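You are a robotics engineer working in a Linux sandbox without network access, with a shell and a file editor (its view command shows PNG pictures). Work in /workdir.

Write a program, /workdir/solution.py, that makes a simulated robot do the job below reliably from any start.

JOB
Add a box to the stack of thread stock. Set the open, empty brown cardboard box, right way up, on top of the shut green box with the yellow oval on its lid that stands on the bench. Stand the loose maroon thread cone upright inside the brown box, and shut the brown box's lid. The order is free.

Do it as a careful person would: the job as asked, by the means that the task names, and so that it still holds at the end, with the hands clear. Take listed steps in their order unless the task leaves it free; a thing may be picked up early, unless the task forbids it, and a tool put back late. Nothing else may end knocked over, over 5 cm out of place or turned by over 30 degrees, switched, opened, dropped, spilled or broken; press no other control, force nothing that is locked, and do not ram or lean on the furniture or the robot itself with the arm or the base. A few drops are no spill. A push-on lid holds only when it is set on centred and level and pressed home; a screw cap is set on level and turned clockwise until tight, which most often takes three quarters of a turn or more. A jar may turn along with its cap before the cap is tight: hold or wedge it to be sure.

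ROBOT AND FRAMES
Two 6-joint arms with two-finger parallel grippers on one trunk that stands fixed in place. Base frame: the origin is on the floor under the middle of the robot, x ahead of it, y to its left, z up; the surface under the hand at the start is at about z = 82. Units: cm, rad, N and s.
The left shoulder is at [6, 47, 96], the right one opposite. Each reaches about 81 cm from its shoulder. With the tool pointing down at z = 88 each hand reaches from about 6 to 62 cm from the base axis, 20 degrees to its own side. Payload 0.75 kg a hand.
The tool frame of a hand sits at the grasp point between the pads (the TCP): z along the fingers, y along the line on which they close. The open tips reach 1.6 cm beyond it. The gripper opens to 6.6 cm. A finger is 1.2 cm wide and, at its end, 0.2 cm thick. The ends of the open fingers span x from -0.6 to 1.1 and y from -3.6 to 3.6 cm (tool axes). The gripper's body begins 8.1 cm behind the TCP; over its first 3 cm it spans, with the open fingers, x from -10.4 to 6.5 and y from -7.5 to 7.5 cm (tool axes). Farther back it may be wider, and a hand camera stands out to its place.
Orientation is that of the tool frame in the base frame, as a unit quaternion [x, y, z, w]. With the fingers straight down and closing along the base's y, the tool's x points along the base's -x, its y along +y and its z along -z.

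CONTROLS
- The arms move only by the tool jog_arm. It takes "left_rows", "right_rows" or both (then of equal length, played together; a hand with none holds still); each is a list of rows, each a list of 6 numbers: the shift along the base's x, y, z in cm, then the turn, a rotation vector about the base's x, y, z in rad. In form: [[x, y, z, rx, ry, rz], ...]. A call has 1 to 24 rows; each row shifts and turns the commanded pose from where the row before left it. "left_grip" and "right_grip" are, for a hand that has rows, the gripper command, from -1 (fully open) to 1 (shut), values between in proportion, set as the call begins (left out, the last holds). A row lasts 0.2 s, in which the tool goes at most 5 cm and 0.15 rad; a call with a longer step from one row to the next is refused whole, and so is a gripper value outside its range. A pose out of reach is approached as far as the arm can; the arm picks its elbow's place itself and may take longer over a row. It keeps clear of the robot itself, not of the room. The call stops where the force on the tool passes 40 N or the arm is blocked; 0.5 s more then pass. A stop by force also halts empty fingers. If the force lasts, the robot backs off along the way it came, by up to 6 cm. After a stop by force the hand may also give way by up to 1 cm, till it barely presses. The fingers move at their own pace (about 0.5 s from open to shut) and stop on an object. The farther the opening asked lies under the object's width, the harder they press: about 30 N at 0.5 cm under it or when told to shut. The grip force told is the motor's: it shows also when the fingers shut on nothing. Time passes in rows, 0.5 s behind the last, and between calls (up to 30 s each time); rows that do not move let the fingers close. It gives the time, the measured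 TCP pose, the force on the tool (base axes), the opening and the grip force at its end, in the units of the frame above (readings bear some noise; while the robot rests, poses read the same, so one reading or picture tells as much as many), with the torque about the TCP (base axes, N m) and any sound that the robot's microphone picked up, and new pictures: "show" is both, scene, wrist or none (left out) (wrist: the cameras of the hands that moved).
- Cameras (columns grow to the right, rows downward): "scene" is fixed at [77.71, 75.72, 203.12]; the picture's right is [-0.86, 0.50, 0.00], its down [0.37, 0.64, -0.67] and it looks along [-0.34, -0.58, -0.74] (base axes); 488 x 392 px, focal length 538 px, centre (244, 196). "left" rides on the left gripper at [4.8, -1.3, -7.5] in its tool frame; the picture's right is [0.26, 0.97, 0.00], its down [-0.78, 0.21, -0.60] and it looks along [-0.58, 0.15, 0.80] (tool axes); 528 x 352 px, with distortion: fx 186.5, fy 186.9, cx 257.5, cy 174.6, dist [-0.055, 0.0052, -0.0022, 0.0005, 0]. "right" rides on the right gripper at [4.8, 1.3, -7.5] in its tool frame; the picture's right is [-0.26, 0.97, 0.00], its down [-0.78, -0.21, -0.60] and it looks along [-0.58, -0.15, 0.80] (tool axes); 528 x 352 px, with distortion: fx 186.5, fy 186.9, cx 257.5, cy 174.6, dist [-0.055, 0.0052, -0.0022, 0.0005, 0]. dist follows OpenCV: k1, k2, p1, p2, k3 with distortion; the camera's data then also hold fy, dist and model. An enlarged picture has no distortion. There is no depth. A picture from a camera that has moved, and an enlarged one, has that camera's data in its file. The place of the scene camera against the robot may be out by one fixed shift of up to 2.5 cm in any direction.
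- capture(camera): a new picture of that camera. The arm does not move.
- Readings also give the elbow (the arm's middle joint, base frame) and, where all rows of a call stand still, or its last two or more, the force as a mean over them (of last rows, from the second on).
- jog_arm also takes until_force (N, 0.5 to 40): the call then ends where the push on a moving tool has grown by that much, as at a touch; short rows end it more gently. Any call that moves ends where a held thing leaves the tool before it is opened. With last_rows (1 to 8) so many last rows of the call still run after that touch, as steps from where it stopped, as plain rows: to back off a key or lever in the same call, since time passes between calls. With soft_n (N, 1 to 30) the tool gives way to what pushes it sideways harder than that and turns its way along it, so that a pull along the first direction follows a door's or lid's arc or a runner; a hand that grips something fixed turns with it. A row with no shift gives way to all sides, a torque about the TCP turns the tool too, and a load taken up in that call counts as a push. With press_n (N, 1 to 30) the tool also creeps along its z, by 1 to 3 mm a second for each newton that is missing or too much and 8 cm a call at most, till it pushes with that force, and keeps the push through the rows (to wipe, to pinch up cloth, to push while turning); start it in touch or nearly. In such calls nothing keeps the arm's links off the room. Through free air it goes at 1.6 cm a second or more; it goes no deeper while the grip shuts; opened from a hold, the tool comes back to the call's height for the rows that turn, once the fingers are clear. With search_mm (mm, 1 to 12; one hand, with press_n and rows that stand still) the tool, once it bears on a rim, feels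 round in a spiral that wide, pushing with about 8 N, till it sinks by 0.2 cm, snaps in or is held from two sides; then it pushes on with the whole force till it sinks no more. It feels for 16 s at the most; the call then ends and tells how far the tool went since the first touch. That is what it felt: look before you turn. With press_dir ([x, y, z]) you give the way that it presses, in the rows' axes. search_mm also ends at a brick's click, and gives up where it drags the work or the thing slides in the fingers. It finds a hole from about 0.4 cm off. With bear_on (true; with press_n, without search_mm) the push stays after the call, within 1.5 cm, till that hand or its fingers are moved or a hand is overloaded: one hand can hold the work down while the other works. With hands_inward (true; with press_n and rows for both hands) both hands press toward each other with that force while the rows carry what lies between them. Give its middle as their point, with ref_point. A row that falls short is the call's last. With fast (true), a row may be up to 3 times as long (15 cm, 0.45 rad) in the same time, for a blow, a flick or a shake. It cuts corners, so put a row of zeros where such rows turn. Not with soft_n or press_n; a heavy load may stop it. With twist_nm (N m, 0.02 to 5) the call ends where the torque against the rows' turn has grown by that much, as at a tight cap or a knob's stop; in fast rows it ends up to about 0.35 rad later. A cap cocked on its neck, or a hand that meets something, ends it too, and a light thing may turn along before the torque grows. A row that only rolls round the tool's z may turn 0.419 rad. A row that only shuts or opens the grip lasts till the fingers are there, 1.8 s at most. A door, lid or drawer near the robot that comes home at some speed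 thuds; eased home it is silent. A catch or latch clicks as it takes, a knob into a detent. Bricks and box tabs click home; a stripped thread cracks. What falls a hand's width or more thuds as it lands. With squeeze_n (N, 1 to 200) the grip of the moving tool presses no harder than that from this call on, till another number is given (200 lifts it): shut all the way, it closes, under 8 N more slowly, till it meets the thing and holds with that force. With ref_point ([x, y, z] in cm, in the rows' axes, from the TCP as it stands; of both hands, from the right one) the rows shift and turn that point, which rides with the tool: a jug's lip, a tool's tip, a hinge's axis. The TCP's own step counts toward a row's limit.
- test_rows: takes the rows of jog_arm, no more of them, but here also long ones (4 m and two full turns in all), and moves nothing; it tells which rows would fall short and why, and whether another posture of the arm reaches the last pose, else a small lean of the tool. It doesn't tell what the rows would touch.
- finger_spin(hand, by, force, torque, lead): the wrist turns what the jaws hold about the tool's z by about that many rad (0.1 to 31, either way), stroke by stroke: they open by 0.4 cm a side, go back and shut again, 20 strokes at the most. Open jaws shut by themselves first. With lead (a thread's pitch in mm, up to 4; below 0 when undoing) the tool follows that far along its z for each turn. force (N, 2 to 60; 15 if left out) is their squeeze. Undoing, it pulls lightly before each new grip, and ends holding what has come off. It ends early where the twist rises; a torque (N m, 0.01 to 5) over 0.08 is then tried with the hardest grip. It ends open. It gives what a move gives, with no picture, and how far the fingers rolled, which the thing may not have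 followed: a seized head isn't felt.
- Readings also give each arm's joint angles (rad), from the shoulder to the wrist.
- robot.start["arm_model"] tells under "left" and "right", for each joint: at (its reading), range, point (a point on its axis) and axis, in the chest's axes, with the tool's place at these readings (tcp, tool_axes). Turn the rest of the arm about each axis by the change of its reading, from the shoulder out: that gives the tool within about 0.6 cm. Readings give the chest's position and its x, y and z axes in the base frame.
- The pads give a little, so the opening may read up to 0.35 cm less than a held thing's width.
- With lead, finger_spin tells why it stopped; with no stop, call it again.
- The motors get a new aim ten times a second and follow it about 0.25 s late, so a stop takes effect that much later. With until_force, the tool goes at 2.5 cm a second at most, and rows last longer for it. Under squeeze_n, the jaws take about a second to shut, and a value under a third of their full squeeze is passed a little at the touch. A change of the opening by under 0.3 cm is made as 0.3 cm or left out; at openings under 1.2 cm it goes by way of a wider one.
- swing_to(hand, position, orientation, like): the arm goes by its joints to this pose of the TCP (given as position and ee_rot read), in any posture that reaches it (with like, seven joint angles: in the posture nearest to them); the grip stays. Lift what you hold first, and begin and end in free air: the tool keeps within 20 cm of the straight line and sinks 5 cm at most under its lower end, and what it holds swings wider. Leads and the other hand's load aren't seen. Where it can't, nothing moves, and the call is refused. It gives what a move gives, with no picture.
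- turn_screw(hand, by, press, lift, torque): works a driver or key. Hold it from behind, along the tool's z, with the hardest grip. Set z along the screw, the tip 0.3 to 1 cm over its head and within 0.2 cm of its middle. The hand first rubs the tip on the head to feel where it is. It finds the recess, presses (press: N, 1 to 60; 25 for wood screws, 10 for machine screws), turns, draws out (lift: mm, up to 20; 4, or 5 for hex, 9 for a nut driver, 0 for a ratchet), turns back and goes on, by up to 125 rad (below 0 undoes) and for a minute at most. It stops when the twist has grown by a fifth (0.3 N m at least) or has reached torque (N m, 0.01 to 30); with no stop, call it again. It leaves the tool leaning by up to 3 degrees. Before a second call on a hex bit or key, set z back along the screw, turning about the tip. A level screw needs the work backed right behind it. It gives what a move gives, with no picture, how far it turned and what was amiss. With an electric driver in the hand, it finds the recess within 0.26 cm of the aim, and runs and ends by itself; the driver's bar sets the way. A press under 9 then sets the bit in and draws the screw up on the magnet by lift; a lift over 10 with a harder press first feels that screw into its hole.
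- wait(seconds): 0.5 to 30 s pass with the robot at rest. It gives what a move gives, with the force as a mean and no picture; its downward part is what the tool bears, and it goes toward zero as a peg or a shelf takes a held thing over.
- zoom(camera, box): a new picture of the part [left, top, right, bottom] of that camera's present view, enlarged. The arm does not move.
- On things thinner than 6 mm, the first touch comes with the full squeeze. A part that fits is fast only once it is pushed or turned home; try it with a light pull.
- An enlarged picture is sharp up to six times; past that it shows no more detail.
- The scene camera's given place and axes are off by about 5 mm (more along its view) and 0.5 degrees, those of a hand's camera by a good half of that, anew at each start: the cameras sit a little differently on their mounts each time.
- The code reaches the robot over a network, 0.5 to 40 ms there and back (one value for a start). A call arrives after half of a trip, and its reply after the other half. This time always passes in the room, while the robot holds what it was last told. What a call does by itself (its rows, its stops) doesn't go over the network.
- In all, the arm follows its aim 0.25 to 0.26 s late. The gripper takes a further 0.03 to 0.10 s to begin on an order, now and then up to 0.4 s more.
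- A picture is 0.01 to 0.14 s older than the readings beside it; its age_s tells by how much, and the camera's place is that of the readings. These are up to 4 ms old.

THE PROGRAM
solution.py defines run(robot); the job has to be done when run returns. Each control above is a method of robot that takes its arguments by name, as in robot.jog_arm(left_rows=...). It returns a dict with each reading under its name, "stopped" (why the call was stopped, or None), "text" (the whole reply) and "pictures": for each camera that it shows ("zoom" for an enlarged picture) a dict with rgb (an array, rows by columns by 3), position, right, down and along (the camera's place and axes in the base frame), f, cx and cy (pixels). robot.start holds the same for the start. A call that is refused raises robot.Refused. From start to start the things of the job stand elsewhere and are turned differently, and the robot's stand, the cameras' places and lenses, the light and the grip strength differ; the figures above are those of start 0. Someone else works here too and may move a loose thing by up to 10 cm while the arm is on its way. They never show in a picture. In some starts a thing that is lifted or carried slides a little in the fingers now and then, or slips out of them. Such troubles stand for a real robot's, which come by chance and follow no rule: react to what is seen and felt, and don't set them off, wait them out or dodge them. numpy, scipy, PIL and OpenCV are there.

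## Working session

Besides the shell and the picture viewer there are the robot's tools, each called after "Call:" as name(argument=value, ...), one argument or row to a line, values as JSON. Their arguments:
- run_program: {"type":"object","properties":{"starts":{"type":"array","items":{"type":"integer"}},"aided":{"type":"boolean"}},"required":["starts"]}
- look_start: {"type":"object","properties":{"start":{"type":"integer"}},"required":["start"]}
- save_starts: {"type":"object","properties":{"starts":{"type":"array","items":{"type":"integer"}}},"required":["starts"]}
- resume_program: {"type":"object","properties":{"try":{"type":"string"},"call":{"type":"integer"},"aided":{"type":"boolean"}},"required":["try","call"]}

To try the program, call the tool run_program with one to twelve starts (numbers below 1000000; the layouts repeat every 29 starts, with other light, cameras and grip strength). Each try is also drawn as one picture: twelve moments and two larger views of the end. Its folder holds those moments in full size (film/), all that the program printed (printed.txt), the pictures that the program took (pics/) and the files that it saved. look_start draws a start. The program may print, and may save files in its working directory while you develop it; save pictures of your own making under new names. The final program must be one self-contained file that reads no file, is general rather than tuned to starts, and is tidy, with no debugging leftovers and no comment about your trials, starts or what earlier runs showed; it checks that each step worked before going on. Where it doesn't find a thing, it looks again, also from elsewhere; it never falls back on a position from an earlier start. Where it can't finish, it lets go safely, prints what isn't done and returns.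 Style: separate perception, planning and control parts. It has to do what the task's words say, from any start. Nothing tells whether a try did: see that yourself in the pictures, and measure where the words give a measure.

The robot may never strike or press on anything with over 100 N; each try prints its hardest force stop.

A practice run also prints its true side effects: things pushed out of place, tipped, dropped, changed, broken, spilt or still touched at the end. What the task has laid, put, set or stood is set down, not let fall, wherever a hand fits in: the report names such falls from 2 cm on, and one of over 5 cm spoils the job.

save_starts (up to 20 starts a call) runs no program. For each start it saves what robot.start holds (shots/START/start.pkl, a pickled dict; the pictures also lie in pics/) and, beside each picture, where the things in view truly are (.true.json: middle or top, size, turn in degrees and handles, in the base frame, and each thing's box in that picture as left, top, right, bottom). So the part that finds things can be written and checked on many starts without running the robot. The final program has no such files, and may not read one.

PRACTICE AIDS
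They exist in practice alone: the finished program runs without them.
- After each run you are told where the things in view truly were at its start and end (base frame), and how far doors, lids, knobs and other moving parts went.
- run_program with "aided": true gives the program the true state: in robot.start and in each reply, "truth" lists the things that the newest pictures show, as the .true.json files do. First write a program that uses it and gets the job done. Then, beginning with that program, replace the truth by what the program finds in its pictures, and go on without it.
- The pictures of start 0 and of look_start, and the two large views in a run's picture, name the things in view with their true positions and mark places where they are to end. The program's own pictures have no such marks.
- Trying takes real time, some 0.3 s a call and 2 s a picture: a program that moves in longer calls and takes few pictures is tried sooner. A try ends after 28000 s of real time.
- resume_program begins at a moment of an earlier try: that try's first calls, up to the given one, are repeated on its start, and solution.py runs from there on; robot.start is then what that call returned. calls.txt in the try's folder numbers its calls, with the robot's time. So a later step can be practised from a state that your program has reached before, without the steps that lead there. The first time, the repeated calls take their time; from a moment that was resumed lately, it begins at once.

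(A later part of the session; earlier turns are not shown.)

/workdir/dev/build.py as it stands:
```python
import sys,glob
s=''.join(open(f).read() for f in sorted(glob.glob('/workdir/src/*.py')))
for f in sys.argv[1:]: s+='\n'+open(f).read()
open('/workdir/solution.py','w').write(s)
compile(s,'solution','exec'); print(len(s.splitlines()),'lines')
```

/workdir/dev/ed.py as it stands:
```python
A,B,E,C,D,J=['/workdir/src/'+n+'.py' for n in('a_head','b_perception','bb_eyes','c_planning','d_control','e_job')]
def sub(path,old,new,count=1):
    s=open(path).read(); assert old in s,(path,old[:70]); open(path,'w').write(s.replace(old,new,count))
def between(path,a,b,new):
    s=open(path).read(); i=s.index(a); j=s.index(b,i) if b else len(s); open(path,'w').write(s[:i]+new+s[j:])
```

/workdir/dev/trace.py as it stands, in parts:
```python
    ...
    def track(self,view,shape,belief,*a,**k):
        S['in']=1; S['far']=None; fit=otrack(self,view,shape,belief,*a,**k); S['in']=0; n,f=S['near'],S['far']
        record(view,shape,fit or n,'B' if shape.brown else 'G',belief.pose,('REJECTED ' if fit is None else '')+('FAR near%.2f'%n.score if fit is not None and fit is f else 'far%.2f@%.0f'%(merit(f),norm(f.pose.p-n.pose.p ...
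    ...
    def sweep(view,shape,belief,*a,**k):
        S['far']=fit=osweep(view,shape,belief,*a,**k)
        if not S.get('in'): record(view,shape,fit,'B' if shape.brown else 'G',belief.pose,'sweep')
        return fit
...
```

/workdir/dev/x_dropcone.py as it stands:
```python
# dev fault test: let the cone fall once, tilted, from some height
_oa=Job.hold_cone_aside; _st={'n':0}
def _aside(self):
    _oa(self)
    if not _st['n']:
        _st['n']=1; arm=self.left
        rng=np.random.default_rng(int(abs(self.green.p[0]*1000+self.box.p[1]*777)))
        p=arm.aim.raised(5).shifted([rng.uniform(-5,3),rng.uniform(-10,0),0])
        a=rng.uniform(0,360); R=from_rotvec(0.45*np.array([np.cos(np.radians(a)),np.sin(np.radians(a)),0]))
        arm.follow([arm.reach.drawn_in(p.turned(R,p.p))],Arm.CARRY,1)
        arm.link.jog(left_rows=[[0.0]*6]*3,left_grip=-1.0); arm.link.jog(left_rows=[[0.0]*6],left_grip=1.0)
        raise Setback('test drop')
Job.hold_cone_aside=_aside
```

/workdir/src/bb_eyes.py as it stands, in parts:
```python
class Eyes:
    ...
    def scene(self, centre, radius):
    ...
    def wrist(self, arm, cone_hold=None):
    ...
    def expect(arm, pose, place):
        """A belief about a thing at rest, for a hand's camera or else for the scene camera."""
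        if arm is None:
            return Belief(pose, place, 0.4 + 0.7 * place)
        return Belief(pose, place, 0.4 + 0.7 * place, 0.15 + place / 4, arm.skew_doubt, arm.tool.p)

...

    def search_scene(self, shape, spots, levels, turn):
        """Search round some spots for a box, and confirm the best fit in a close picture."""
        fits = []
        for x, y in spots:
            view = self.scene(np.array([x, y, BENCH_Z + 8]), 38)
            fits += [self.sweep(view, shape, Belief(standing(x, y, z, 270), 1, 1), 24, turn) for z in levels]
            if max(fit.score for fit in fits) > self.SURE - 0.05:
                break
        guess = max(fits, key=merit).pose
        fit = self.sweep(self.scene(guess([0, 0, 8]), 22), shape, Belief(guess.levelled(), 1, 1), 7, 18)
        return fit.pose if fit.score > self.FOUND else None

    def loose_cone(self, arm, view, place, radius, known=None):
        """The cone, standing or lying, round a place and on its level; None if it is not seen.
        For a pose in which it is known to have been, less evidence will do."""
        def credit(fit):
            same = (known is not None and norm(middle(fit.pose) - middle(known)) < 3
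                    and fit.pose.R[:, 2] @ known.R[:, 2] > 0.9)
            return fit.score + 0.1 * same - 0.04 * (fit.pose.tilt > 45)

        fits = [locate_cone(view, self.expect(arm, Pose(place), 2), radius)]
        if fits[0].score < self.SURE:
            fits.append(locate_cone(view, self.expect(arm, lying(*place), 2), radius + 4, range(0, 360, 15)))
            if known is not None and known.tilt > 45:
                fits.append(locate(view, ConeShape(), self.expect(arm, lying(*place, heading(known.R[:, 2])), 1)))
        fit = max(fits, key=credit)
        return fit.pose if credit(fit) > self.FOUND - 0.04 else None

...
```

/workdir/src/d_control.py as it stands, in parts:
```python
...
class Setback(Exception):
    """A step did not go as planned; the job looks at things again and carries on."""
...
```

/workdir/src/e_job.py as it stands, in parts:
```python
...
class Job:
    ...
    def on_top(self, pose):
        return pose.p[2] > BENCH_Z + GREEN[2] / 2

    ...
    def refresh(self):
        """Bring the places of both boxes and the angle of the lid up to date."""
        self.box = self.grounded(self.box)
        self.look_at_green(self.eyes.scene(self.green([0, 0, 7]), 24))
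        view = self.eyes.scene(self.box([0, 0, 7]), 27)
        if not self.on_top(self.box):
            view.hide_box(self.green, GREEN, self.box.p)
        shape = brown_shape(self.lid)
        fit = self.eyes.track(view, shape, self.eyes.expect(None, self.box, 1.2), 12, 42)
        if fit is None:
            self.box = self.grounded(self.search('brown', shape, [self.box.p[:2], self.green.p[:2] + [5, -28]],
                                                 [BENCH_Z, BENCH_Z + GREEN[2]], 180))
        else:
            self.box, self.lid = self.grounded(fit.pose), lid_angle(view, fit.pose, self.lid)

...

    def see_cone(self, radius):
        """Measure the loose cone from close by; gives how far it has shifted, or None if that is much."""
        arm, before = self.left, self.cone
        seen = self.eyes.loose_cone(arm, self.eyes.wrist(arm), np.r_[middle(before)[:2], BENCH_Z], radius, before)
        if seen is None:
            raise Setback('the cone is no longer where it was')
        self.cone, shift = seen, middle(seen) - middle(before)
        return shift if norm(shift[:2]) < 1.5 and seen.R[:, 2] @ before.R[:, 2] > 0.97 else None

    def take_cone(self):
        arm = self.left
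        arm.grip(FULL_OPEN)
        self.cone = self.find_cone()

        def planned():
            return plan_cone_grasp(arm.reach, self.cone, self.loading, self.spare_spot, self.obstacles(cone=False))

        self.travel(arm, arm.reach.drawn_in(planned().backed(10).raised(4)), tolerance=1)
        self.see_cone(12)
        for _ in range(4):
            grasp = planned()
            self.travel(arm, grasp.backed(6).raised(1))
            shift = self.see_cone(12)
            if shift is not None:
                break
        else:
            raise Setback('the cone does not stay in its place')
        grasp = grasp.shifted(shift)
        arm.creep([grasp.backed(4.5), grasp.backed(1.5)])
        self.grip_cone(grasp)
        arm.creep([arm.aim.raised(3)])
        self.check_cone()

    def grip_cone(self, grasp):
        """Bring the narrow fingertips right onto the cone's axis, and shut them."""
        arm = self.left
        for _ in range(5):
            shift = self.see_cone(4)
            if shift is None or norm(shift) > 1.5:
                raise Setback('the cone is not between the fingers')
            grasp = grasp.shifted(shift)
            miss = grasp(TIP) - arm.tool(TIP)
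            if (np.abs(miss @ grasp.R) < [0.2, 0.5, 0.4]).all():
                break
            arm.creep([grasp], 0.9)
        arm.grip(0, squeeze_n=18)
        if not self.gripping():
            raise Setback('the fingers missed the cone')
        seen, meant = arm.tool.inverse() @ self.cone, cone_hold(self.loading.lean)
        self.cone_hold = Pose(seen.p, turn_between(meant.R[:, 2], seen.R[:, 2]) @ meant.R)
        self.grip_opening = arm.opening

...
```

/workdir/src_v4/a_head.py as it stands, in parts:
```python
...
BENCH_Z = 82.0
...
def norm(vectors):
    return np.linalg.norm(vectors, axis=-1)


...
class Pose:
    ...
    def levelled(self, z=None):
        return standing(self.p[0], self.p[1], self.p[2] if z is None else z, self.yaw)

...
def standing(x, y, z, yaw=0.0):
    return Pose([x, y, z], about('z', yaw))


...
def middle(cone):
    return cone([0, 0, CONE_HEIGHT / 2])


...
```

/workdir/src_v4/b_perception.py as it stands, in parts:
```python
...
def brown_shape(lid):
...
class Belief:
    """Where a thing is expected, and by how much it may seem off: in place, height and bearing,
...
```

```bash
cd /workdir; cp -r src src_v5; head -8 runs/023_start48/trace.txt | cut -c1-140; cat > dev/e81.py <<'E'
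from ed import *
between(E,"    def search_scene","    def loose_cone",'''    def search_scene(self, shape, spots, levels, turn):
        """Search round some spots for a box, and confirm the best fit in a close picture."""
        def evidence(fit):
            return fit.score * min(fit.seen / 140, 1)

        fits = []
        for x, y in spots:
            view = self.scene(np.array([x, y, BENCH_Z + 8]), 38)
            fits += [self.sweep(view, shape, Belief(standing(x, y, z, 270), 1, 1), 24, turn) for z in levels]
            if max(map(evidence, fits)) > self.SURE - 0.05:
                break
        guess = max(fits, key=evidence).pose
        fit = self.sweep(self.scene(guess([0, 0, 8]), 22), shape, Belief(guess.levelled(), 1, 1), 7, 18)
        return fit.pose if evidence(fit) > self.FOUND else None

''')
sub(J,'''        shape = brown_shape(self.lid)
        fit = self.eyes.track(view, shape, self.eyes.expect(None, self.box, 1.2), 12, 42)
''','''        shape, just_set = brown_shape(self.lid), self.on_top(self.box) and not self.cone_inside
        fit = self.eyes.track(view, shape, self.eyes.expect(None, self.box, 0.5 if just_set else 1.2), 12, 42)
''')
between(J,"    def see_cone","    def take_cone",'''    def see_cone(self, radius, blurred=False):
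        """Measure the loose cone from close by; gives how far it has shifted, or None if that is much.
        From so close that the picture may be blurred, not to make it out is no news."""
        arm, before = self.left, self.cone
        seen = self.eyes.loose_cone(arm, self.eyes.wrist(arm), np.r_[middle(before)[:2], BENCH_Z], radius, before)
        if seen is None and not blurred:
            raise Setback('the cone is no longer where it was')
        self.cone = seen or before
        shift = middle(self.cone) - middle(before)
        return shift if norm(shift[:2]) < 1.5 and self.cone.R[:, 2] @ before.R[:, 2] > 0.97 else None

''')
sub(J,"shift = self.see_cone(4)","shift = self.see_cone(4, blurred=True)")
E
cd dev && python e81.py && cd .. && python dev/build.py dev/x_dropcone.py dev/trace.py && cat dev/sum.sh
```

```text
  0 survey B/G[ 27.   12.9 -11.8] y-101 t0 C/B[ 33.4 -37.   -0.4] t0 L110 maxtilt 0
  3   fit01 G scene 0.67/249 s1 t0.4 d[-11.3  -9.5   0. ] err[-3.2 -4.5  0. ] y-1 t*0 sweep
  4   fit02 G scene 0.72/249 s1 t0.6 d[-0.1 -0.   0. ] err[-3.3 -4.5  0. ] y-2 t*0 sweep
  5   fit03 B scene 0.57/214 s0 t0.1 d[ 8.5 -0.8  0. ] err[-2.8 -6.3  0.1] y-1 t*0 sweep
  6   fit04 B scene 0.62/213 s0 t0.2 d[-0.   0.1  0. ] err[-2.8 -6.2  0.1] y-1 t*0 sweep
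  6 align_scene B/G[ 27.   12.9 -11.8] y-101 t0 C/B[ 33.4 -37.   -0.4] t0 L110 maxtilt 0
  8   fit05 G wrist 0.67/219 s10 t1.9 d[ 4.3  6.  -0.4] err[ 0.8  1.3 -0.4] y-1 t*0 
  8       -> left err [ 0.2  0.4 -0.5] y-2 skew [-1.6  1.1 -1.3]
2018 lines
#!/bin/bash
# usage: sum.sh RUN  -> one-glance summary
for d in /workdir/runs/$1_start*; do echo "== $(basename $d): $(grep -E '^ *[0-9]+ [a-z]' $d/trace.txt | awk '{print $2}' | grep -v END | sed 's/survey//;s/align_scene//;s/take_/t/;s/put_/p/;s/look_inside/look/;s/square_up/sq/;s/shut_lid/lid/' | tr '\n' ' ')"; grep -E "SETBACK|SOUND|Traceback|Error|END" $d/trace.txt | cut -c1-130; done
```

Call:
run_program(
  starts=[64,65,67,68,69,70],
  aided=true,
)

```text
start 64: the program ran to its end; ended at 547 s after 441 calls; force stops 0; side effects: none; picture: runs/029_start64/film.png
truly, at the start (base frame, cm): old empty box middle [61.6, -18.1, 86.8], turned 154.0 degrees; top of the Tajuleem box of red thread top [45.0, 5.0, 93.8], turned -90.0 degrees; thread cone middle [55.7, 15.6, 86.4], turned -116.0 degrees; lid middle [68.9, -21.6, 98.0], turned to 110.0 degrees (shut 0.0, open 130.0); lid middle [45.0, 4.4, 93.6], turned to -0.0 degrees (shut 0.0, open 130.0); Tajuleem box of red thread middle [45.0, 5.0, 87.7], turned -90.0 degrees; rubber stamp middle [56.0, 38.0, 85.9], turned -90.0 degrees; index card middle [55.5, 53.5, 82.1], turned -90.0 degrees
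truly, at the end (base frame, cm): old empty box middle [44.8, 5.0, 98.6], turned -92.0 degrees; thread cone middle [42.7, 3.6, 98.5], turned 110.0 degrees; lid middle [44.8, 4.5, 103.6], turned to -0.0 degrees (shut 0.0, open 130.0); index card middle [55.5, 53.5, 82.1], turned -90.0 degrees; nail brush middle [57.0, 69.0, 83.7], turned -90.0 degrees; stationery drawer middle [44.6, -43.0, 70.2], slid to 0.0 (shut 0.0, open 32.0)
truly, parts that move: lid turns from 0 (shut) to 130 (open) degrees: 110 at the start, 110 to 110 on the way, 110 at the end; lid turns from 0 (shut) to 130 (open) degrees: -0 at the start, -0 to -0 on the way, -0 at the end; supplies drawer slides from 0 (shut) to 320 (open) mm: 0 at the start, 0 to 0 on the way, 0 at the end; lid turns from 0 (shut) to 130 (open) degrees: 110 at the start, -0 to 110.4 on the way, -0 at the end; stationery drawer slides from 0 (shut) to 320 (open) mm: 0 at the start, 0 to 0 on the way, 0 at the end; sample drawer slides from 0 (shut) to 320 (open) mm: 0 at the start, 0 to 0 on the way, 0 at the end; lid turns from 0 (shut) to 130 (open) degrees: -0 at the start, -0 to -0 on the way, -0 at the end; shop scale tare button slides from 0 (shut) to 2 (open) mm: -0 at the start, -0 to -0 on the way, -0 at the end
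Setback: test drop
Setback: the cone is not between the fingers
Setback: the cone is not to be seen
Done.

start 65: the program ran to its end; ended at 415 s after 345 calls; force stops 0; side effects: none; picture: runs/029_start65/film.png
truly, at the start (base frame, cm): old empty box middle [60.0, -23.8, 86.8], turned -127.0 degrees; top of the Tajuleem box of red thread top [50.0, 0.0, 93.8], turned -90.0 degrees; thread cone middle [39.9, 10.8, 86.4], turned 44.0 degrees; heap box top [60.0, -23.8, 82.3], turned -127.0 degrees; lid middle [64.9, -17.3, 98.0], turned to 110.0 degrees (shut 0.0, open 130.0); thread cone middle [40.0, 2.7, 87.7], turned -90.0 degrees; lid middle [50.0, -0.6, 93.6], turned to -0.0 degrees (shut 0.0, open 130.0); Tajuleem box of red thread middle [50.0, 0.0, 87.7], turned -90.0 degrees
truly, at the end (base frame, cm): old empty box middle [51.5, -0.1, 98.6], turned -89.0 degrees; top of the Tajuleem box of red thread top [50.1, 0.1, 93.8], turned -90.0 degrees; thread cone middle [49.8, -2.1, 98.5], turned 38.0 degrees; heap box top [51.5, -0.1, 94.1], turned -89.0 degrees; lid middle [51.5, -0.6, 103.6], turned to -0.0 degrees (shut 0.0, open 130.0)
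truly, parts that move: lid turns from 0 (shut) to 130 (open) degrees: 110 at the start, 110 to 110 on the way, 110 at the end; lid turns from 0 (shut) to 130 (open) degrees: -0 at the start, -0 to -0 on the way, -0 at the end; lid turns from 0 (shut) to 130 (open) degrees: 110 at the start, -0 to 112.4 on the way, -0 at the end; sample drawer slides from 0 (shut) to 320 (open) mm: 0 at the start, 0 to 0 on the way, 0 at the end; supplies drawer slides from 0 (shut) to 320 (open) mm: 0 at the start, 0 to 0 on the way, 0 at the end; shop scale tare button slides from 0 (shut) to 2 (open) mm: -0 at the start, -0 to -0 on the way, -0 at the end; stationery drawer slides from 0 (shut) to 320 (open) mm: 0 at the start, 0 to 0 on the way, 0 at the end; lid turns from 0 (shut) to 130 (open) degrees: 110 at the start, 110 to 110 on the way, 110 at the end
Setback: test drop
Done.

start 67: the program ran to its end; ended at 595 s after 473 calls; force stops 0; side effects: none; picture: runs/029_start67/film.png
truly, at the start (base frame, cm): old empty box middle [46.8, -18.6, 86.8], turned 151.0 degrees; top of the Tajuleem box of red thread top [45.0, 5.0, 93.8], turned -90.0 degrees; thread cone middle [35.2, 23.4, 86.4], turned -122.0 degrees; heap box top [46.8, -18.6, 82.3], turned 151.0 degrees; lid middle [53.9, -22.6, 98.0], turned to 110.0 degrees (shut 0.0, open 130.0); lid middle [45.0, 4.4, 93.6], turned to -0.0 degrees (shut 0.0, open 130.0); Tajuleem box of red thread middle [45.0, 5.0, 87.7], turned -90.0 degrees; rubber stamp middle [56.0, 38.0, 85.9], turned -90.0 degrees; index card middle [55.5, 53.5, 82.1], turned -90.0 degrees
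truly, at the end (base frame, cm): old empty box middle [45.9, 5.4, 98.6], turned -88.0 degrees; thread cone middle [44.0, 4.1, 98.5], turned -136.0 degrees; lid middle [45.9, 4.9, 103.6], turned to -0.0 degrees (shut 0.0, open 130.0); index card middle [55.5, 53.5, 82.1], turned -90.0 degrees; stationery drawer middle [44.6, -43.0, 70.2], slid to 0.0 (shut 0.0, open 32.0)
truly, parts that move: lid turns from 0 (shut) to 130 (open) degrees: 110 at the start, 110 to 110 on the way, 110 at the end; lid turns from 0 (shut) to 130 (open) degrees: -0 at the start, -0 to -0 on the way, -0 at the end; supplies drawer slides from 0 (shut) to 320 (open) mm: 0 at the start, 0 to 0 on the way, 0 at the end; lid turns from 0 (shut) to 130 (open) degrees: 110 at the start, -0 to 115 on the way, -0 at the end; stationery drawer slides from 0 (shut) to 320 (open) mm: 0 at the start, 0 to 0 on the way, 0 at the end; sample drawer slides from 0 (shut) to 320 (open) mm: 0 at the start, 0 to 0 on the way, 0 at the end; shop scale tare button slides from 0 (shut) to 2 (open) mm: -0 at the start, -0 to -0 on the way, -0 at the end; lid turns from 0 (shut) to 130 (open) degrees: 110.4 at the start, 110.4 to 110.4 on the way, 110.4 at the end
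Setback: test drop
Setback: the left arm stopped: stopped in row 2 (left hand): the held thing left the tool; the commanded pose is now the measured one
Setback: the left arm stopped: stopped in row 1 (left hand): the held thing left the tool; the commanded pose is now the measured one
Setback: the cone is not between the fingers
Setback: the cone is not between the fingers
Setback: the cone is not between the fingers
Done.

start 68: the program ran to its end; ended at 393 s after 335 calls; force stops 0; side effects: none; picture: runs/029_start68/film.png
truly, at the start (base frame, cm): old empty box middle [51.8, -26.5, 86.8], turned 130.0 degrees; top of the Tajuleem box of red thread top [40.0, 0.0, 93.8], turned -90.0 degrees; thread cone middle [37.0, 17.2, 86.4], turned -158.0 degrees; heap box top [51.8, -26.5, 82.3], turned 130.0 degrees; lid middle [57.0, -32.8, 98.0], turned to 110.0 degrees (shut 0.0, open 130.0); lid middle [40.0, -0.6, 93.6], turned to -0.0 degrees (shut 0.0, open 130.0); Tajuleem box of red thread middle [40.0, 0.0, 87.7], turned -90.0 degrees; index card middle [50.5, 48.5, 82.1], turned -90.0 degrees; rubber stamp middle [51.0, 33.0, 85.9], turned -90.0 degrees; nail brush middle [52.0, 64.0, 83.7], turned -90.0 degrees; fresh shade label middle [59.5, 48.5, 82.2], turned -90.0 degrees; label backing card middle [59.5, 48.5, 82.1], turned 180.0 degrees
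truly, at the end (base frame, cm): old empty box middle [40.7, 0.0, 98.6], turned -88.0 degrees; top of the Tajuleem box of red thread top [40.0, 0.0, 93.8], turned -90.0 degrees; thread cone middle [37.3, -1.8, 98.5], turned 89.0 degrees; heap box top [40.7, 0.0, 94.1], turned -88.0 degrees; lid middle [40.7, -0.5, 103.6], turned to -0.0 degrees (shut 0.0, open 130.0); thread cone middle [73.9, -51.4, 113.8], turned -53.0 degrees
truly, parts that move: lid turns from 0 (shut) to 130 (open) degrees: 110 at the start, 110 to 110 on the way, 110 at the end; lid turns from 0 (shut) to 130 (open) degrees: -0 at the start, -0 to -0 on the way, -0 at the end; shop scale tare button slides from 0 (shut) to 2 (open) mm: -0 at the start, -0 to -0 on the way, -0 at the end; supplies drawer slides from 0 (shut) to 320 (open) mm: 0 at the start, 0 to 0 on the way, 0 at the end; lid turns from 0 (shut) to 130 (open) degrees: 110 at the start, -0 to 110 on the way, -0 at the end; stationery drawer slides from 0 (shut) to 320 (open) mm: 0 at the start, 0 to 0 on the way, 0 at the end; sample drawer slides from 0 (shut) to 320 (open) mm: 0 at the start, 0 to 0 on the way, 0 at the end; lid turns from 0 (shut) to 130 (open) degrees: -0 at the start, -0 to -0 on the way, -0 at the end
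Setback: the left arm stopped: stopped in row 5 (left hand): the held thing left the tool; the commanded pose is now the measured one
Setback: test drop
Done.

start 69: the program ran to its end; ended at 404 s after 334 calls; force stops 0; side effects: none; picture: runs/029_start69/film.png
truly, at the start (base frame, cm): old empty box middle [49.0, -20.5, 86.8], turned 138.0 degrees; top of the Tajuleem box of red thread top [45.0, 10.0, 93.8], turned -90.0 degrees; thread cone middle [31.3, 24.2, 86.4], turned 137.0 degrees; heap box top [49.0, -20.5, 82.3], turned 138.0 degrees; lid middle [55.1, -25.9, 98.0], turned to 110.0 degrees (shut 0.0, open 130.0); rubber stamp middle [56.0, 43.0, 85.9], turned -90.0 degrees; lid middle [45.0, 9.4, 93.6], turned to -0.0 degrees (shut 0.0, open 130.0); index card middle [55.5, 58.5, 82.1], turned -90.0 degrees; thread cone middle [35.0, 12.6, 87.7], turned -90.0 degrees
truly, at the end (base frame, cm): old empty box middle [45.6, 10.2, 98.6], turned -89.0 degrees; thread cone middle [44.1, 9.2, 98.5], turned -131.0 degrees; lid middle [45.6, 9.7, 103.6], turned to -0.0 degrees (shut 0.0, open 130.0); rubber stamp middle [56.0, 43.0, 85.9], turned -90.0 degrees; index card middle [55.5, 58.5, 82.1], turned -90.0 degrees; lid middle [45.1, 9.5, 93.6], turned to -0.0 degrees (shut 0.0, open 130.0)
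truly, parts that move: lid turns from 0 (shut) to 130 (open) degrees: 110 at the start, 110 to 110 on the way, 110 at the end; lid turns from 0 (shut) to 130 (open) degrees: -0 at the start, -0 to -0 on the way, -0 at the end; sample drawer slides from 0 (shut) to 320 (open) mm: 0 at the start, 0 to 0 on the way, 0 at the end; supplies drawer slides from 0 (shut) to 320 (open) mm: 0 at the start, 0 to 0 on the way, 0 at the end; lid turns from 0 (shut) to 130 (open) degrees: 110.1 at the start, 110.1 to 110.1 on the way, 110.1 at the end; lid turns from 0 (shut) to 130 (open) degrees: 110.1 at the start, 110.1 to 110.1 on the way, 110.1 at the end; lid turns from 0 (shut) to 130 (open) degrees: 110.1 at the start, 110.1 to 110.1 on the way, 110.1 at the end; lid turns from 0 (shut) to 130 (open) degrees: 110.1 at the start, 110.1 to 110.1 on the way, 110.1 at the end
Setback: test drop
Done.

start 70: the program ran to its end; ended at 423 s after 348 calls; force stops 0; side effects: none; picture: runs/029_start70/film.png
truly, at the start (base frame, cm): old empty box middle [42.9, -17.7, 86.8], turned -143.0 degrees; top of the Tajuleem box of red thread top [40.0, 5.0, 93.8], turned -90.0 degrees; thread cone middle [48.2, 26.3, 86.4], turned 142.0 degrees; heap box top [42.9, -17.7, 82.3], turned -143.0 degrees; lid middle [49.4, -12.8, 98.0], turned to 110.0 degrees (shut 0.0, open 130.0); lid middle [40.0, 4.4, 93.6], turned to -0.0 degrees (shut 0.0, open 130.0); Tajuleem box of red thread middle [40.0, 5.0, 87.7], turned -90.0 degrees; sample drawer middle [39.7, 6.0, 70.2], slid to 0.0 (shut 0.0, open 32.0)
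truly, at the end (base frame, cm): old empty box middle [40.5, 5.9, 98.6], turned -91.0 degrees; thread cone middle [37.3, 4.9, 98.5], turned 107.0 degrees; lid middle [40.5, 5.3, 103.6], turned to -0.0 degrees (shut 0.0, open 130.0); rubber stamp middle [50.9, 38.0, 85.9], turned -92.0 degrees; index card middle [50.5, 53.5, 82.1], turned -90.0 degrees; nail brush middle [52.0, 69.0, 83.7], turned -90.0 degrees; fresh shade label middle [59.5, 53.5, 82.2], turned -90.0 degrees; label backing card middle [59.5, 53.5, 82.1], turned 180.0 degrees; stationery drawer middle [39.6, -43.0, 70.2], slid to 0.0 (shut 0.0, open 32.0); thread cone middle [59.0, 27.0, 87.4], turned 20.0 degrees; thread cone middle [73.9, -46.4, 113.8], turned -53.0 degrees; thread cone middle [73.9, -41.6, 113.8], turned -90.0 degrees
truly, parts that move: lid turns from 0 (shut) to 130 (open) degrees: 110 at the start, 110 to 110 on the way, 110 at the end; lid turns from 0 (shut) to 130 (open) degrees: -0 at the start, -0 to -0 on the way, -0 at the end; sample drawer slides from 0 (shut) to 320 (open) mm: 0 at the start, 0 to 0 on the way, 0 at the end; supplies drawer slides from 0 (shut) to 320 (open) mm: 0 at the start, 0 to 0 on the way, 0 at the end; lid turns from 0 (shut) to 130 (open) degrees: 110 at the start, -0 to 111 on the way, -0 at the end; stationery drawer slides from 0 (shut) to 320 (open) mm: 0 at the start, 0 to 0 on the way, 0 at the end; shop scale tare button slides from 0 (shut) to 2 (open) mm: -0 at the start, -0 to -0 on the way, -0 at the end; lid turns from 0 (shut) to 130 (open) degrees: 110 at the start, 110 to 110 on the way, 110 at the end
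Setback: the cone is no longer where it was
Setback: test drop
Setback: the cone is no longer where it was
Done.
```

```bash
cd /workdir; awk '/take_box/{exit} {print}' runs/029_start67/trace.txt | grep -v "creep\|t9[0-9].*t\*0 \|grip right" | cut -c1-175 | tail -n +12
```

```text
 11   fit06 C wrist 0.73/77 s1 t2.4 d[-9.2 -2.9 -0.1] err[ 1.   1.  -0.2] y0 t*0 
 13   fit07 C wrist 0.74/74 s0 t1.2 d[-0.5 -0.6 -0.1] err[ 0.4  0.4 -0.1] y0 t*0 
 16   fit08 C wrist 0.73/74 s0 t1.5 d[-0.  -0.4  0.1] err[ 0.3 -0.1  0. ] y0 t*0 
 21   fit09 C wrist 0.69/74 s0 t1.3 d[ 0.1 -0.3 -0. ] err[ 0.3 -0.4 -0.1] y0 t*0 
 24   fit10 C wrist 0.66/74 s0 t1.2 d[ 0.1 -0.1 -0.1] err[ 0.4 -0.5 -0.1] y0 t*0 
 26   fit11 C wrist 0.64/74 s0 t1.4 d[ 0.1  0.1 -0.1] err[ 0.4 -0.5 -0.2] y0 t*0 
 28   fit12 C wrist 0.65/74 s0 t1.3 d[ 0.   0.1 -0.1] err[ 0.4 -0.5 -0.1] y0 t*0 
 29   grip left 1.00 -> 3.77
 31   check_cone tip [ 0.1 -0.   4.8] W3.77 lean 15
 37   grip left -1.00 -> 6.58 | B/G[ 23.6   1.8 -11.8] y-119 t0 C/B[ 28.4 -40.4   8.1] t23 L110 => B/G[ 23.6   1.8 -11.8] y-119 t0 C/B[ 28.5 -39.8  -0.3] t30 L110
 38   grip left 1.00 -> 0.0 | B/G[ 23.6   1.8 -11.8] y-119 t0 C/B[ 28.5 -39.8  -0.3] t30 L110 => B/G[ 23.6   1.8 -11.8] y-119 t0 C/B[ 29.2 -36.   -2.9] t95 L110
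 38 recover B/G[ 23.6   1.8 -11.8] y-119 t0 C/B[ 29.2 -36.   -2.9] t95 L110 maxtilt 0
 39   grip left -1.00 -> 6.56
 44 take_cone B/G[ 23.6   1.8 -11.8] y-119 t0 C/B[ 29.2 -36.   -2.9] t95 L110 maxtilt 0
 45   grip left -1.00 -> 6.56
 48   fit13 C wrist 0.11/77 s2 t3.5 d[-4.2 -0.9  0.4] err[0.8 3.4 2.8] y0 t*95 
 48   fit14 C wrist 0.45/74 s0 t95.5 d[ 1.3  0.6 -0.4] err[-0.6  1.5 -0.4] y0 t*95 
 51   fit15 C wrist 0.48/74 s3 t4.5 d[ 1.9 -1.6 -0.4] err[1.1 0.1 2.1] y0 t*95 
 51   fit16 C wrist 0.57/74 s1 t93.4 d[ 8.6  0.9 -0.9] err[ 0.7 -0.8 -0.7] y0 t*95 
 55   fit17 C wrist 0.50/74 s1 t0.7 d[ 0.4  0.4 -0.8] err[ 1.1 -0.3  1.7] y0 t*95 
 55   fit18 C wrist 0.54/74 s1 t93.9 d[ 7.2  2.8 -0.6] err[ 0.6 -1.1 -0.5] y0 t*95 
 59   fit19 C wrist 0.45/71 s2 t3.7 d[ 0.7  0.3 -0.6] err[ 1.2 -0.4  1.8] y0 t*95 
 59   fit20 C wrist 0.41/74 s2 t95.7 d[ 6.9  2.7 -0.2] err[ 0.3 -1.5 -0.2] y0 t*95 
 62   fit21 C wrist 0.50/70 s6 t6.2 d[ 0.6  0.5 -1.1] err[ 1.  -0.6  1.4] y0 t*95 
 62   fit22 C wrist 0.49/74 s1 t97.0 d[7.5 3.5 0.2] err[ 0.6 -1.2  0.1] y0 t*95 
 64   fit23 C wrist 0.48/68 s7 t6.6 d[ 0.4  0.2 -1. ] err[ 1.1 -0.6  1.5] y0 t*95 
 64   fit24 C wrist 0.47/74 s1 t97.5 d[7.2 3.2 0.3] err[ 0.5 -1.2  0.1] y0 t*95 
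 66   fit25 C wrist 0.49/67 s8 t7.6 d[ 0.6  0.1 -1. ] err[ 1.2 -0.5  1.4] y0 t*95 
 66   fit26 C wrist 0.48/74 s1 t97.3 d[7.2 3.2 0.2] err[ 0.5 -1.2  0. ] y0 t*95 
 67   grip left 1.00 -> 3.84
 69   STOPPED stopped in row 2 (left hand): the held thing left the tool; the commanded pose is now the measured one
 69 SETBACK the left arm stopped: stopped in row 2 (left hand): the held thing left the tool; the commanded pose is now the measured one
 69 recover B/G[ 23.6   1.8 -11.8] y-119 t0 C/B[ 29.2 -36.8  -2.9] t95 L110 maxtilt 0
 70   grip left -1.00 -> 6.6
 76 take_cone B/G[ 23.6   1.8 -11.8] y-119 t0 C/B[ 29.2 -36.8  -2.9] t95 L110 maxtilt 0
 77   grip left -1.00 -> 6.6
 80   fit27 C wrist 0.18/77 s1 t3.2 d[-2.3  1.1  0.3] err[0.4 2.4 2.7] y0 t*95 
 80   fit28 C wrist 0.47/74 s0 t94.5 d[ 3.7  3.5 -0.3] err[-0.4  1.4 -0.3] y0 t*95 
 83   fit29 C wrist 0.37/74 s2 t3.0 d[ 1.7 -1.6 -0.6] err[1.2 0.  1.8] y0 t*95 
 83   fit30 C wrist 0.53/74 s0 t95.3 d[8.1 1.3 0.1] err[ 0.6 -0.6  0. ] y0 t*95 
 87   fit31 C wrist 0.44/74 s0 t1.3 d[0.8 0.7 0. ] err[1.2 0.1 2.5] y0 t*95 
 87   fit32 C wrist 0.54/74 s1 t93.9 d[ 7.3  2.8 -0.6] err[ 0.6 -0.9 -0.5] y0 t*95 
 92   fit33 C wrist 0.46/71 s2 t3.7 d[ 0.7  0.4 -0.7] err[ 1.2 -0.1  1.7] y0 t*95 
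 92   fit34 C wrist 0.40/74 s0 t95.5 d[ 6.9  2.7 -0.2] err[ 0.3 -1.4 -0.2] y0 t*95 
 95   fit35 C wrist 0.47/71 s6 t6.2 d[ 0.7  0.4 -0.9] err[ 1.2 -0.3  1.5] y0 t*95 
 95   fit36 C wrist 0.43/74 s0 t97.0 d[7.2 3.4 0.2] err[ 0.5 -1.1  0.1] y0 t*95 
 96   grip left 1.00 -> 3.86 | B/G[ 23.6   1.8 -11.8] y-119 t0 C/B[ 29.2 -36.8  -2.9] t95 L110 => B/G[ 23.6   1.8 -11.8] y-119 t0 C/B[ 29.3 -36.7  -2.9] t95 L110
 98   check_cone tip [ 0.2 -0.1  3.6] W3.98 lean 62
 98 stand_cone B/G[ 23.6   1.8 -11.8] y-119 t0 C/B[ 29.4 -36.8  -0.7] t103 L110 maxtilt 0
 99   STOPPED stopped in row 1 (left hand): the held thing left the tool; the commanded pose is now the measured one
 99 SETBACK the left arm stopped: stopped in row 1 (left hand): the held thing left the tool; the commanded pose is now the measured one
 99 recover B/G[ 23.6   1.8 -11.8] y-119 t0 C/B[ 29.3 -37.5  -2.9] t95 L110 maxtilt 0
100   grip left -1.00 -> 6.56
106 take_cone B/G[ 23.6   1.8 -11.8] y-119 t0 C/B[ 29.3 -37.5  -2.9] t95 L110 maxtilt 0
107   grip left -1.00 -> 6.56
110   fit37 C wrist 0.21/77 s0 t1.1 d[-1.9  1.1 -0.1] err[0.8 2.4 2.4] y0 t*95 
110   fit38 C wrist 0.51/74 s1 t94.3 d[ 4.   3.4 -0.5] err[-0.4  1.5 -0.4] y0 t*95 
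113   fit39 C wrist 0.47/74 s2 t3.9 d[ 1.7 -1.5 -0.4] err[1.1 0.2 2.1] y0 t*95 
113   fit40 C wrist 0.56/74 s1 t93.0 d[ 8.4  1.1 -1. ] err[ 0.7 -0.6 -0.8] y0 t*95 
117   fit41 C wrist 0.54/74 s2 t0.3 d[ 0.4  0.4 -0.9] err[ 1.2 -0.2  1.6] y0 t*95 
117   fit42 C wrist 0.54/74 s1 t93.8 d[ 7.3  2.8 -0.7] err[ 0.7 -1.  -0.6] y0 t*95 
121   fit43 C wrist 0.51/71 s8 t6.4 d[ 1.   0.2 -1.2] err[ 1.3 -0.3  1.2] y0 t*95 
121   fit44 C wrist 0.42/74 s2 t95.5 d[ 6.9  2.7 -0.3] err[ 0.3 -1.4 -0.3] y0 t*95 
121 SETBACK the cone is not between the fingers
121 recover B/G[ 23.6   1.8 -11.8] y-119 t0 C/B[ 29.3 -37.5  -2.9] t95 L110 maxtilt 0
122   grip left -1.00 -> 6.56
129 take_cone B/G[ 23.6   1.8 -11.8] y-119 t0 C/B[ 29.3 -37.5  -2.9] t95 L110 maxtilt 0
130   grip left -1.00 -> 6.56
133   fit45 C wrist 0.23/77 s0 t1.5 d[-0.7  3.   0. ] err[0.7 2.3 2.5] y0 t*95 
133   fit46 C wrist 0.53/74 s1 t94.4 d[ 5.4  5.3 -0.6] err[-0.1  1.3 -0.5] y0 t*95 
136   fit47 C wrist 0.48/74 s2 t3.7 d[ 1.5 -1.3 -0.4] err[1.2 0.2 2. ] y0 t*95 
136   fit48 C wrist 0.55/74 s1 t93.2 d[ 8.2  1.2 -0.9] err[ 0.7 -0.7 -0.8] y0 t*95 
140   fit49 C wrist 0.53/74 s2 t0.5 d[ 0.5  0.4 -0.9] err[ 1.2 -0.2  1.6] y0 t*95 
140   fit50 C wrist 0.54/74 s1 t93.9 d[ 7.3  2.8 -0.7] err[ 0.7 -1.  -0.6] y0 t*95 
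144   fit51 C wrist 0.53/71 s8 t6.5 d[ 1.   0.2 -1.2] err[ 1.3 -0.3  1.2] y0 t*95 
144   fit52 C wrist 0.42/74 s0 t95.3 d[ 7.1  2.6 -0.3] err[ 0.3 -1.4 -0.4] y0 t*95 
144 SETBACK the cone is not between the fingers
144 recover B/G[ 23.6   1.8 -11.8] y-119 t0 C/B[ 29.3 -37.5  -2.9] t95 L110 maxtilt 0
145   grip left -1.00 -> 6.56
152 take_cone B/G[ 23.6   1.8 -11.8] y-119 t0 C/B[ 29.3 -37.5  -2.9] t95 L110 maxtilt 0
153   grip left -1.00 -> 6.56
156   fit53 C wrist 0.13/60 s0 t0.1 d[-18.5 -22.   -0.4] err[-16.9 -22.7   2.1] y0 t*95 
156   fit54 C wrist 0.53/74 s0 t94.3 d[ 5.4  5.4 -0.4] err[-0.2  1.4 -0.3] y0 t*95 
158   fit55 C wrist 0.46/74 s5 t4.5 d[ 1.6 -2.2 -1. ] err[ 1.2 -0.5  1.5] y0 t*95 
158   fit56 C wrist 0.62/70 s0 t95.3 d[8.9 1.5 0.1] err[ 1.5 -0.3  0.1] y0 t*95 
165   fit57 C wrist 0.54/74 s1 t1.8 d[-0.5 -0.  -0.5] err[ 1.1 -0.2  1.9] y0 t*95 
165   fit58 C wrist 0.52/74 s1 t94.0 d[ 6.3  2.6 -0.6] err[ 0.6 -0.9 -0.5] y0 t*95 
170   fit59 C wrist 0.52/71 s4 t5.1 d[ 0.4 -0.  -0.8] err[ 1.1 -0.5  1.6] y0 t*95 
170   fit60 C wrist 0.40/74 s0 t94.2 d[7.9 3.5 0. ] err[ 1.1 -0.5  0.1] y0 t*95 
170 SETBACK the cone is not between the fingers
170 recover B/G[ 23.6   1.8 -11.8] y-119 t0 C/B[ 29.3 -37.5  -2.9] t95 L110 maxtilt 0
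171   grip left -1.00 -> 6.56
178 take_cone B/G[ 23.6   1.8 -11.8] y-119 t0 C/B[ 29.3 -37.5  -2.9] t95 L110 maxtilt 0
179   grip left -1.00 -> 6.56
182   fit61 C wrist 0.15/59 s1 t2.2 d[-18.  -18.4  -0.1] err[-16.9 -19.3   2.4] y0 t*95 
182   fit62 C wrist 0.53/74 s0 t94.3 d[ 6.   5.6 -0.3] err[-0.2  1.4 -0.3] y0 t*95 
184   fit63 C wrist 0.46/72 s4 t3.6 d[ 1.5 -2.1 -1. ] err[ 1.2 -0.5  1.4] y0 t*95 
184   fit64 C wrist 0.63/65 s0 t95.0 d[8.7 1.4 0.2] err[ 1.3 -0.4  0.2] y0 t*95 
191   fit65 C wrist 0.46/74 s3 t4.4 d[-0.8 -1.1 -0.6] err[ 0.6 -1.1  1.9] y0 t*95 
191   fit66 C wrist 0.60/74 s1 t93.6 d[ 6.7  2.6 -0.5] err[ 0.8 -1.  -0.4] y0 t*95 
196   fit67 C wrist 0.00/0 s0 t0.0 d[0. 0. 0.] err[ 0.8 -1.   2.4] y0 t*95 
196   fit68 C wrist 0.55/74 s0 t94.3 d[ 7.2  2.7 -0.3] err[ 0.6 -1.4 -0.2] y0 t*95 
199   fit69 C wrist 0.46/68 s3 t2.3 d[ 0.4  0.5 -1.1] err[ 1.2 -0.8  1.3] y0 t*95 
199   fit70 C wrist 0.47/74 s0 t94.7 d[ 7.3  3.  -0.1] err[ 0.6 -1.5 -0.1] y0 t*95 
200   grip left 1.00 -> 3.79 | B/G[ 23.6   1.8 -11.8] y-119 t0 C/B[ 29.3 -37.5  -2.9] t95 L110 => B/G[ 23.6   1.8 -11.8] y-119 t0 C/B[ 29.3 -37.6  -2.9] t95 L110
202   check_cone tip [ 0.6 -0.2  4.7] W3.79 lean 50
202 stand_cone B/G[ 23.6   1.8 -11.8] y-119 t0 C/B[ 29.3 -37.5  -0.2] t95 L110 maxtilt 0
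208   check_cone tip [ 0.6 -0.2  4.7] W3.79 lean 50
223   set_down True at -1.3 stretch 44.9 lean 50
225   grip left -1.00 -> 6.6 | B/G[ 23.6   1.8 -11.8] y-119 t0 C/B[ 28.2 -44.6  -0.4] t1 L110 => B/G[ 23.6   1.8 -11.8] y-119 t0 C/B[ 28.2 -44.7  -0.4] t0 L110
232 take_cone B/G[ 23.6   1.8 -11.8] y-119 t0 C/B[ 28.2 -44.7  -0.4] t0 L110 maxtilt 0
233   grip left -1.00 -> 6.6
236   fit71 C wrist 0.63/77 s1 t2.0 d[1.  2.6 0.1] err[-0.2  1.6  0. ] y0 t*0 
238   fit72 C wrist 0.71/74 s1 t2.3 d[ 0.2 -0.7 -0. ] err[-0.   0.7 -0.1] y0 t*0 
241   fit73 C wrist 0.71/74 s1 t2.1 d[ 0.2 -0.5  0.1] err[0.1 0.  0. ] y0 t*0 
246   fit74 C wrist 0.69/74 s0 t2.1 d[ 0.3 -0.3  0.1] err[ 0.3 -0.3  0. ] y0 t*0 
249   fit75 C wrist 0.62/74 s0 t1.3 d[ 0.2  0.  -0.1] err[ 0.5 -0.4 -0.2] y0 t*0 
251   fit76 C wrist 0.62/74 s0 t1.4 d[-0.   0.1 -0.1] err[ 0.4 -0.4 -0.1] y0 t*0 
252   grip left 1.00 -> 3.77 | B/G[ 23.6   1.8 -11.8] y-119 t0 C/B[ 28.2 -44.7  -0.4] t0 L110 => B/G[ 23.6   1.8 -11.8] y-119 t0 C/B[ 28.1 -44.8  -0.4] t0 L110
254   check_cone tip [ 0.1 -0.1  4.8] W3.77 lean 16
254   check_cone tip [ 0.1 -0.1  4.8] W3.77 lean 16
255   fit77 G scene 0.81/249 s0 t0.1 d[ 0. -0.  0.] err[0.5 0.4 0. ] y-0 t*0 
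256   fit78 B scene 0.71/218 s1 t0.5 d[-0. -0. -0.] err[ 0.4 -0.1  0. ] y-1 t*0 
256   refresh lid 110 off [24.1  1.9  0. ] yaw 61
```

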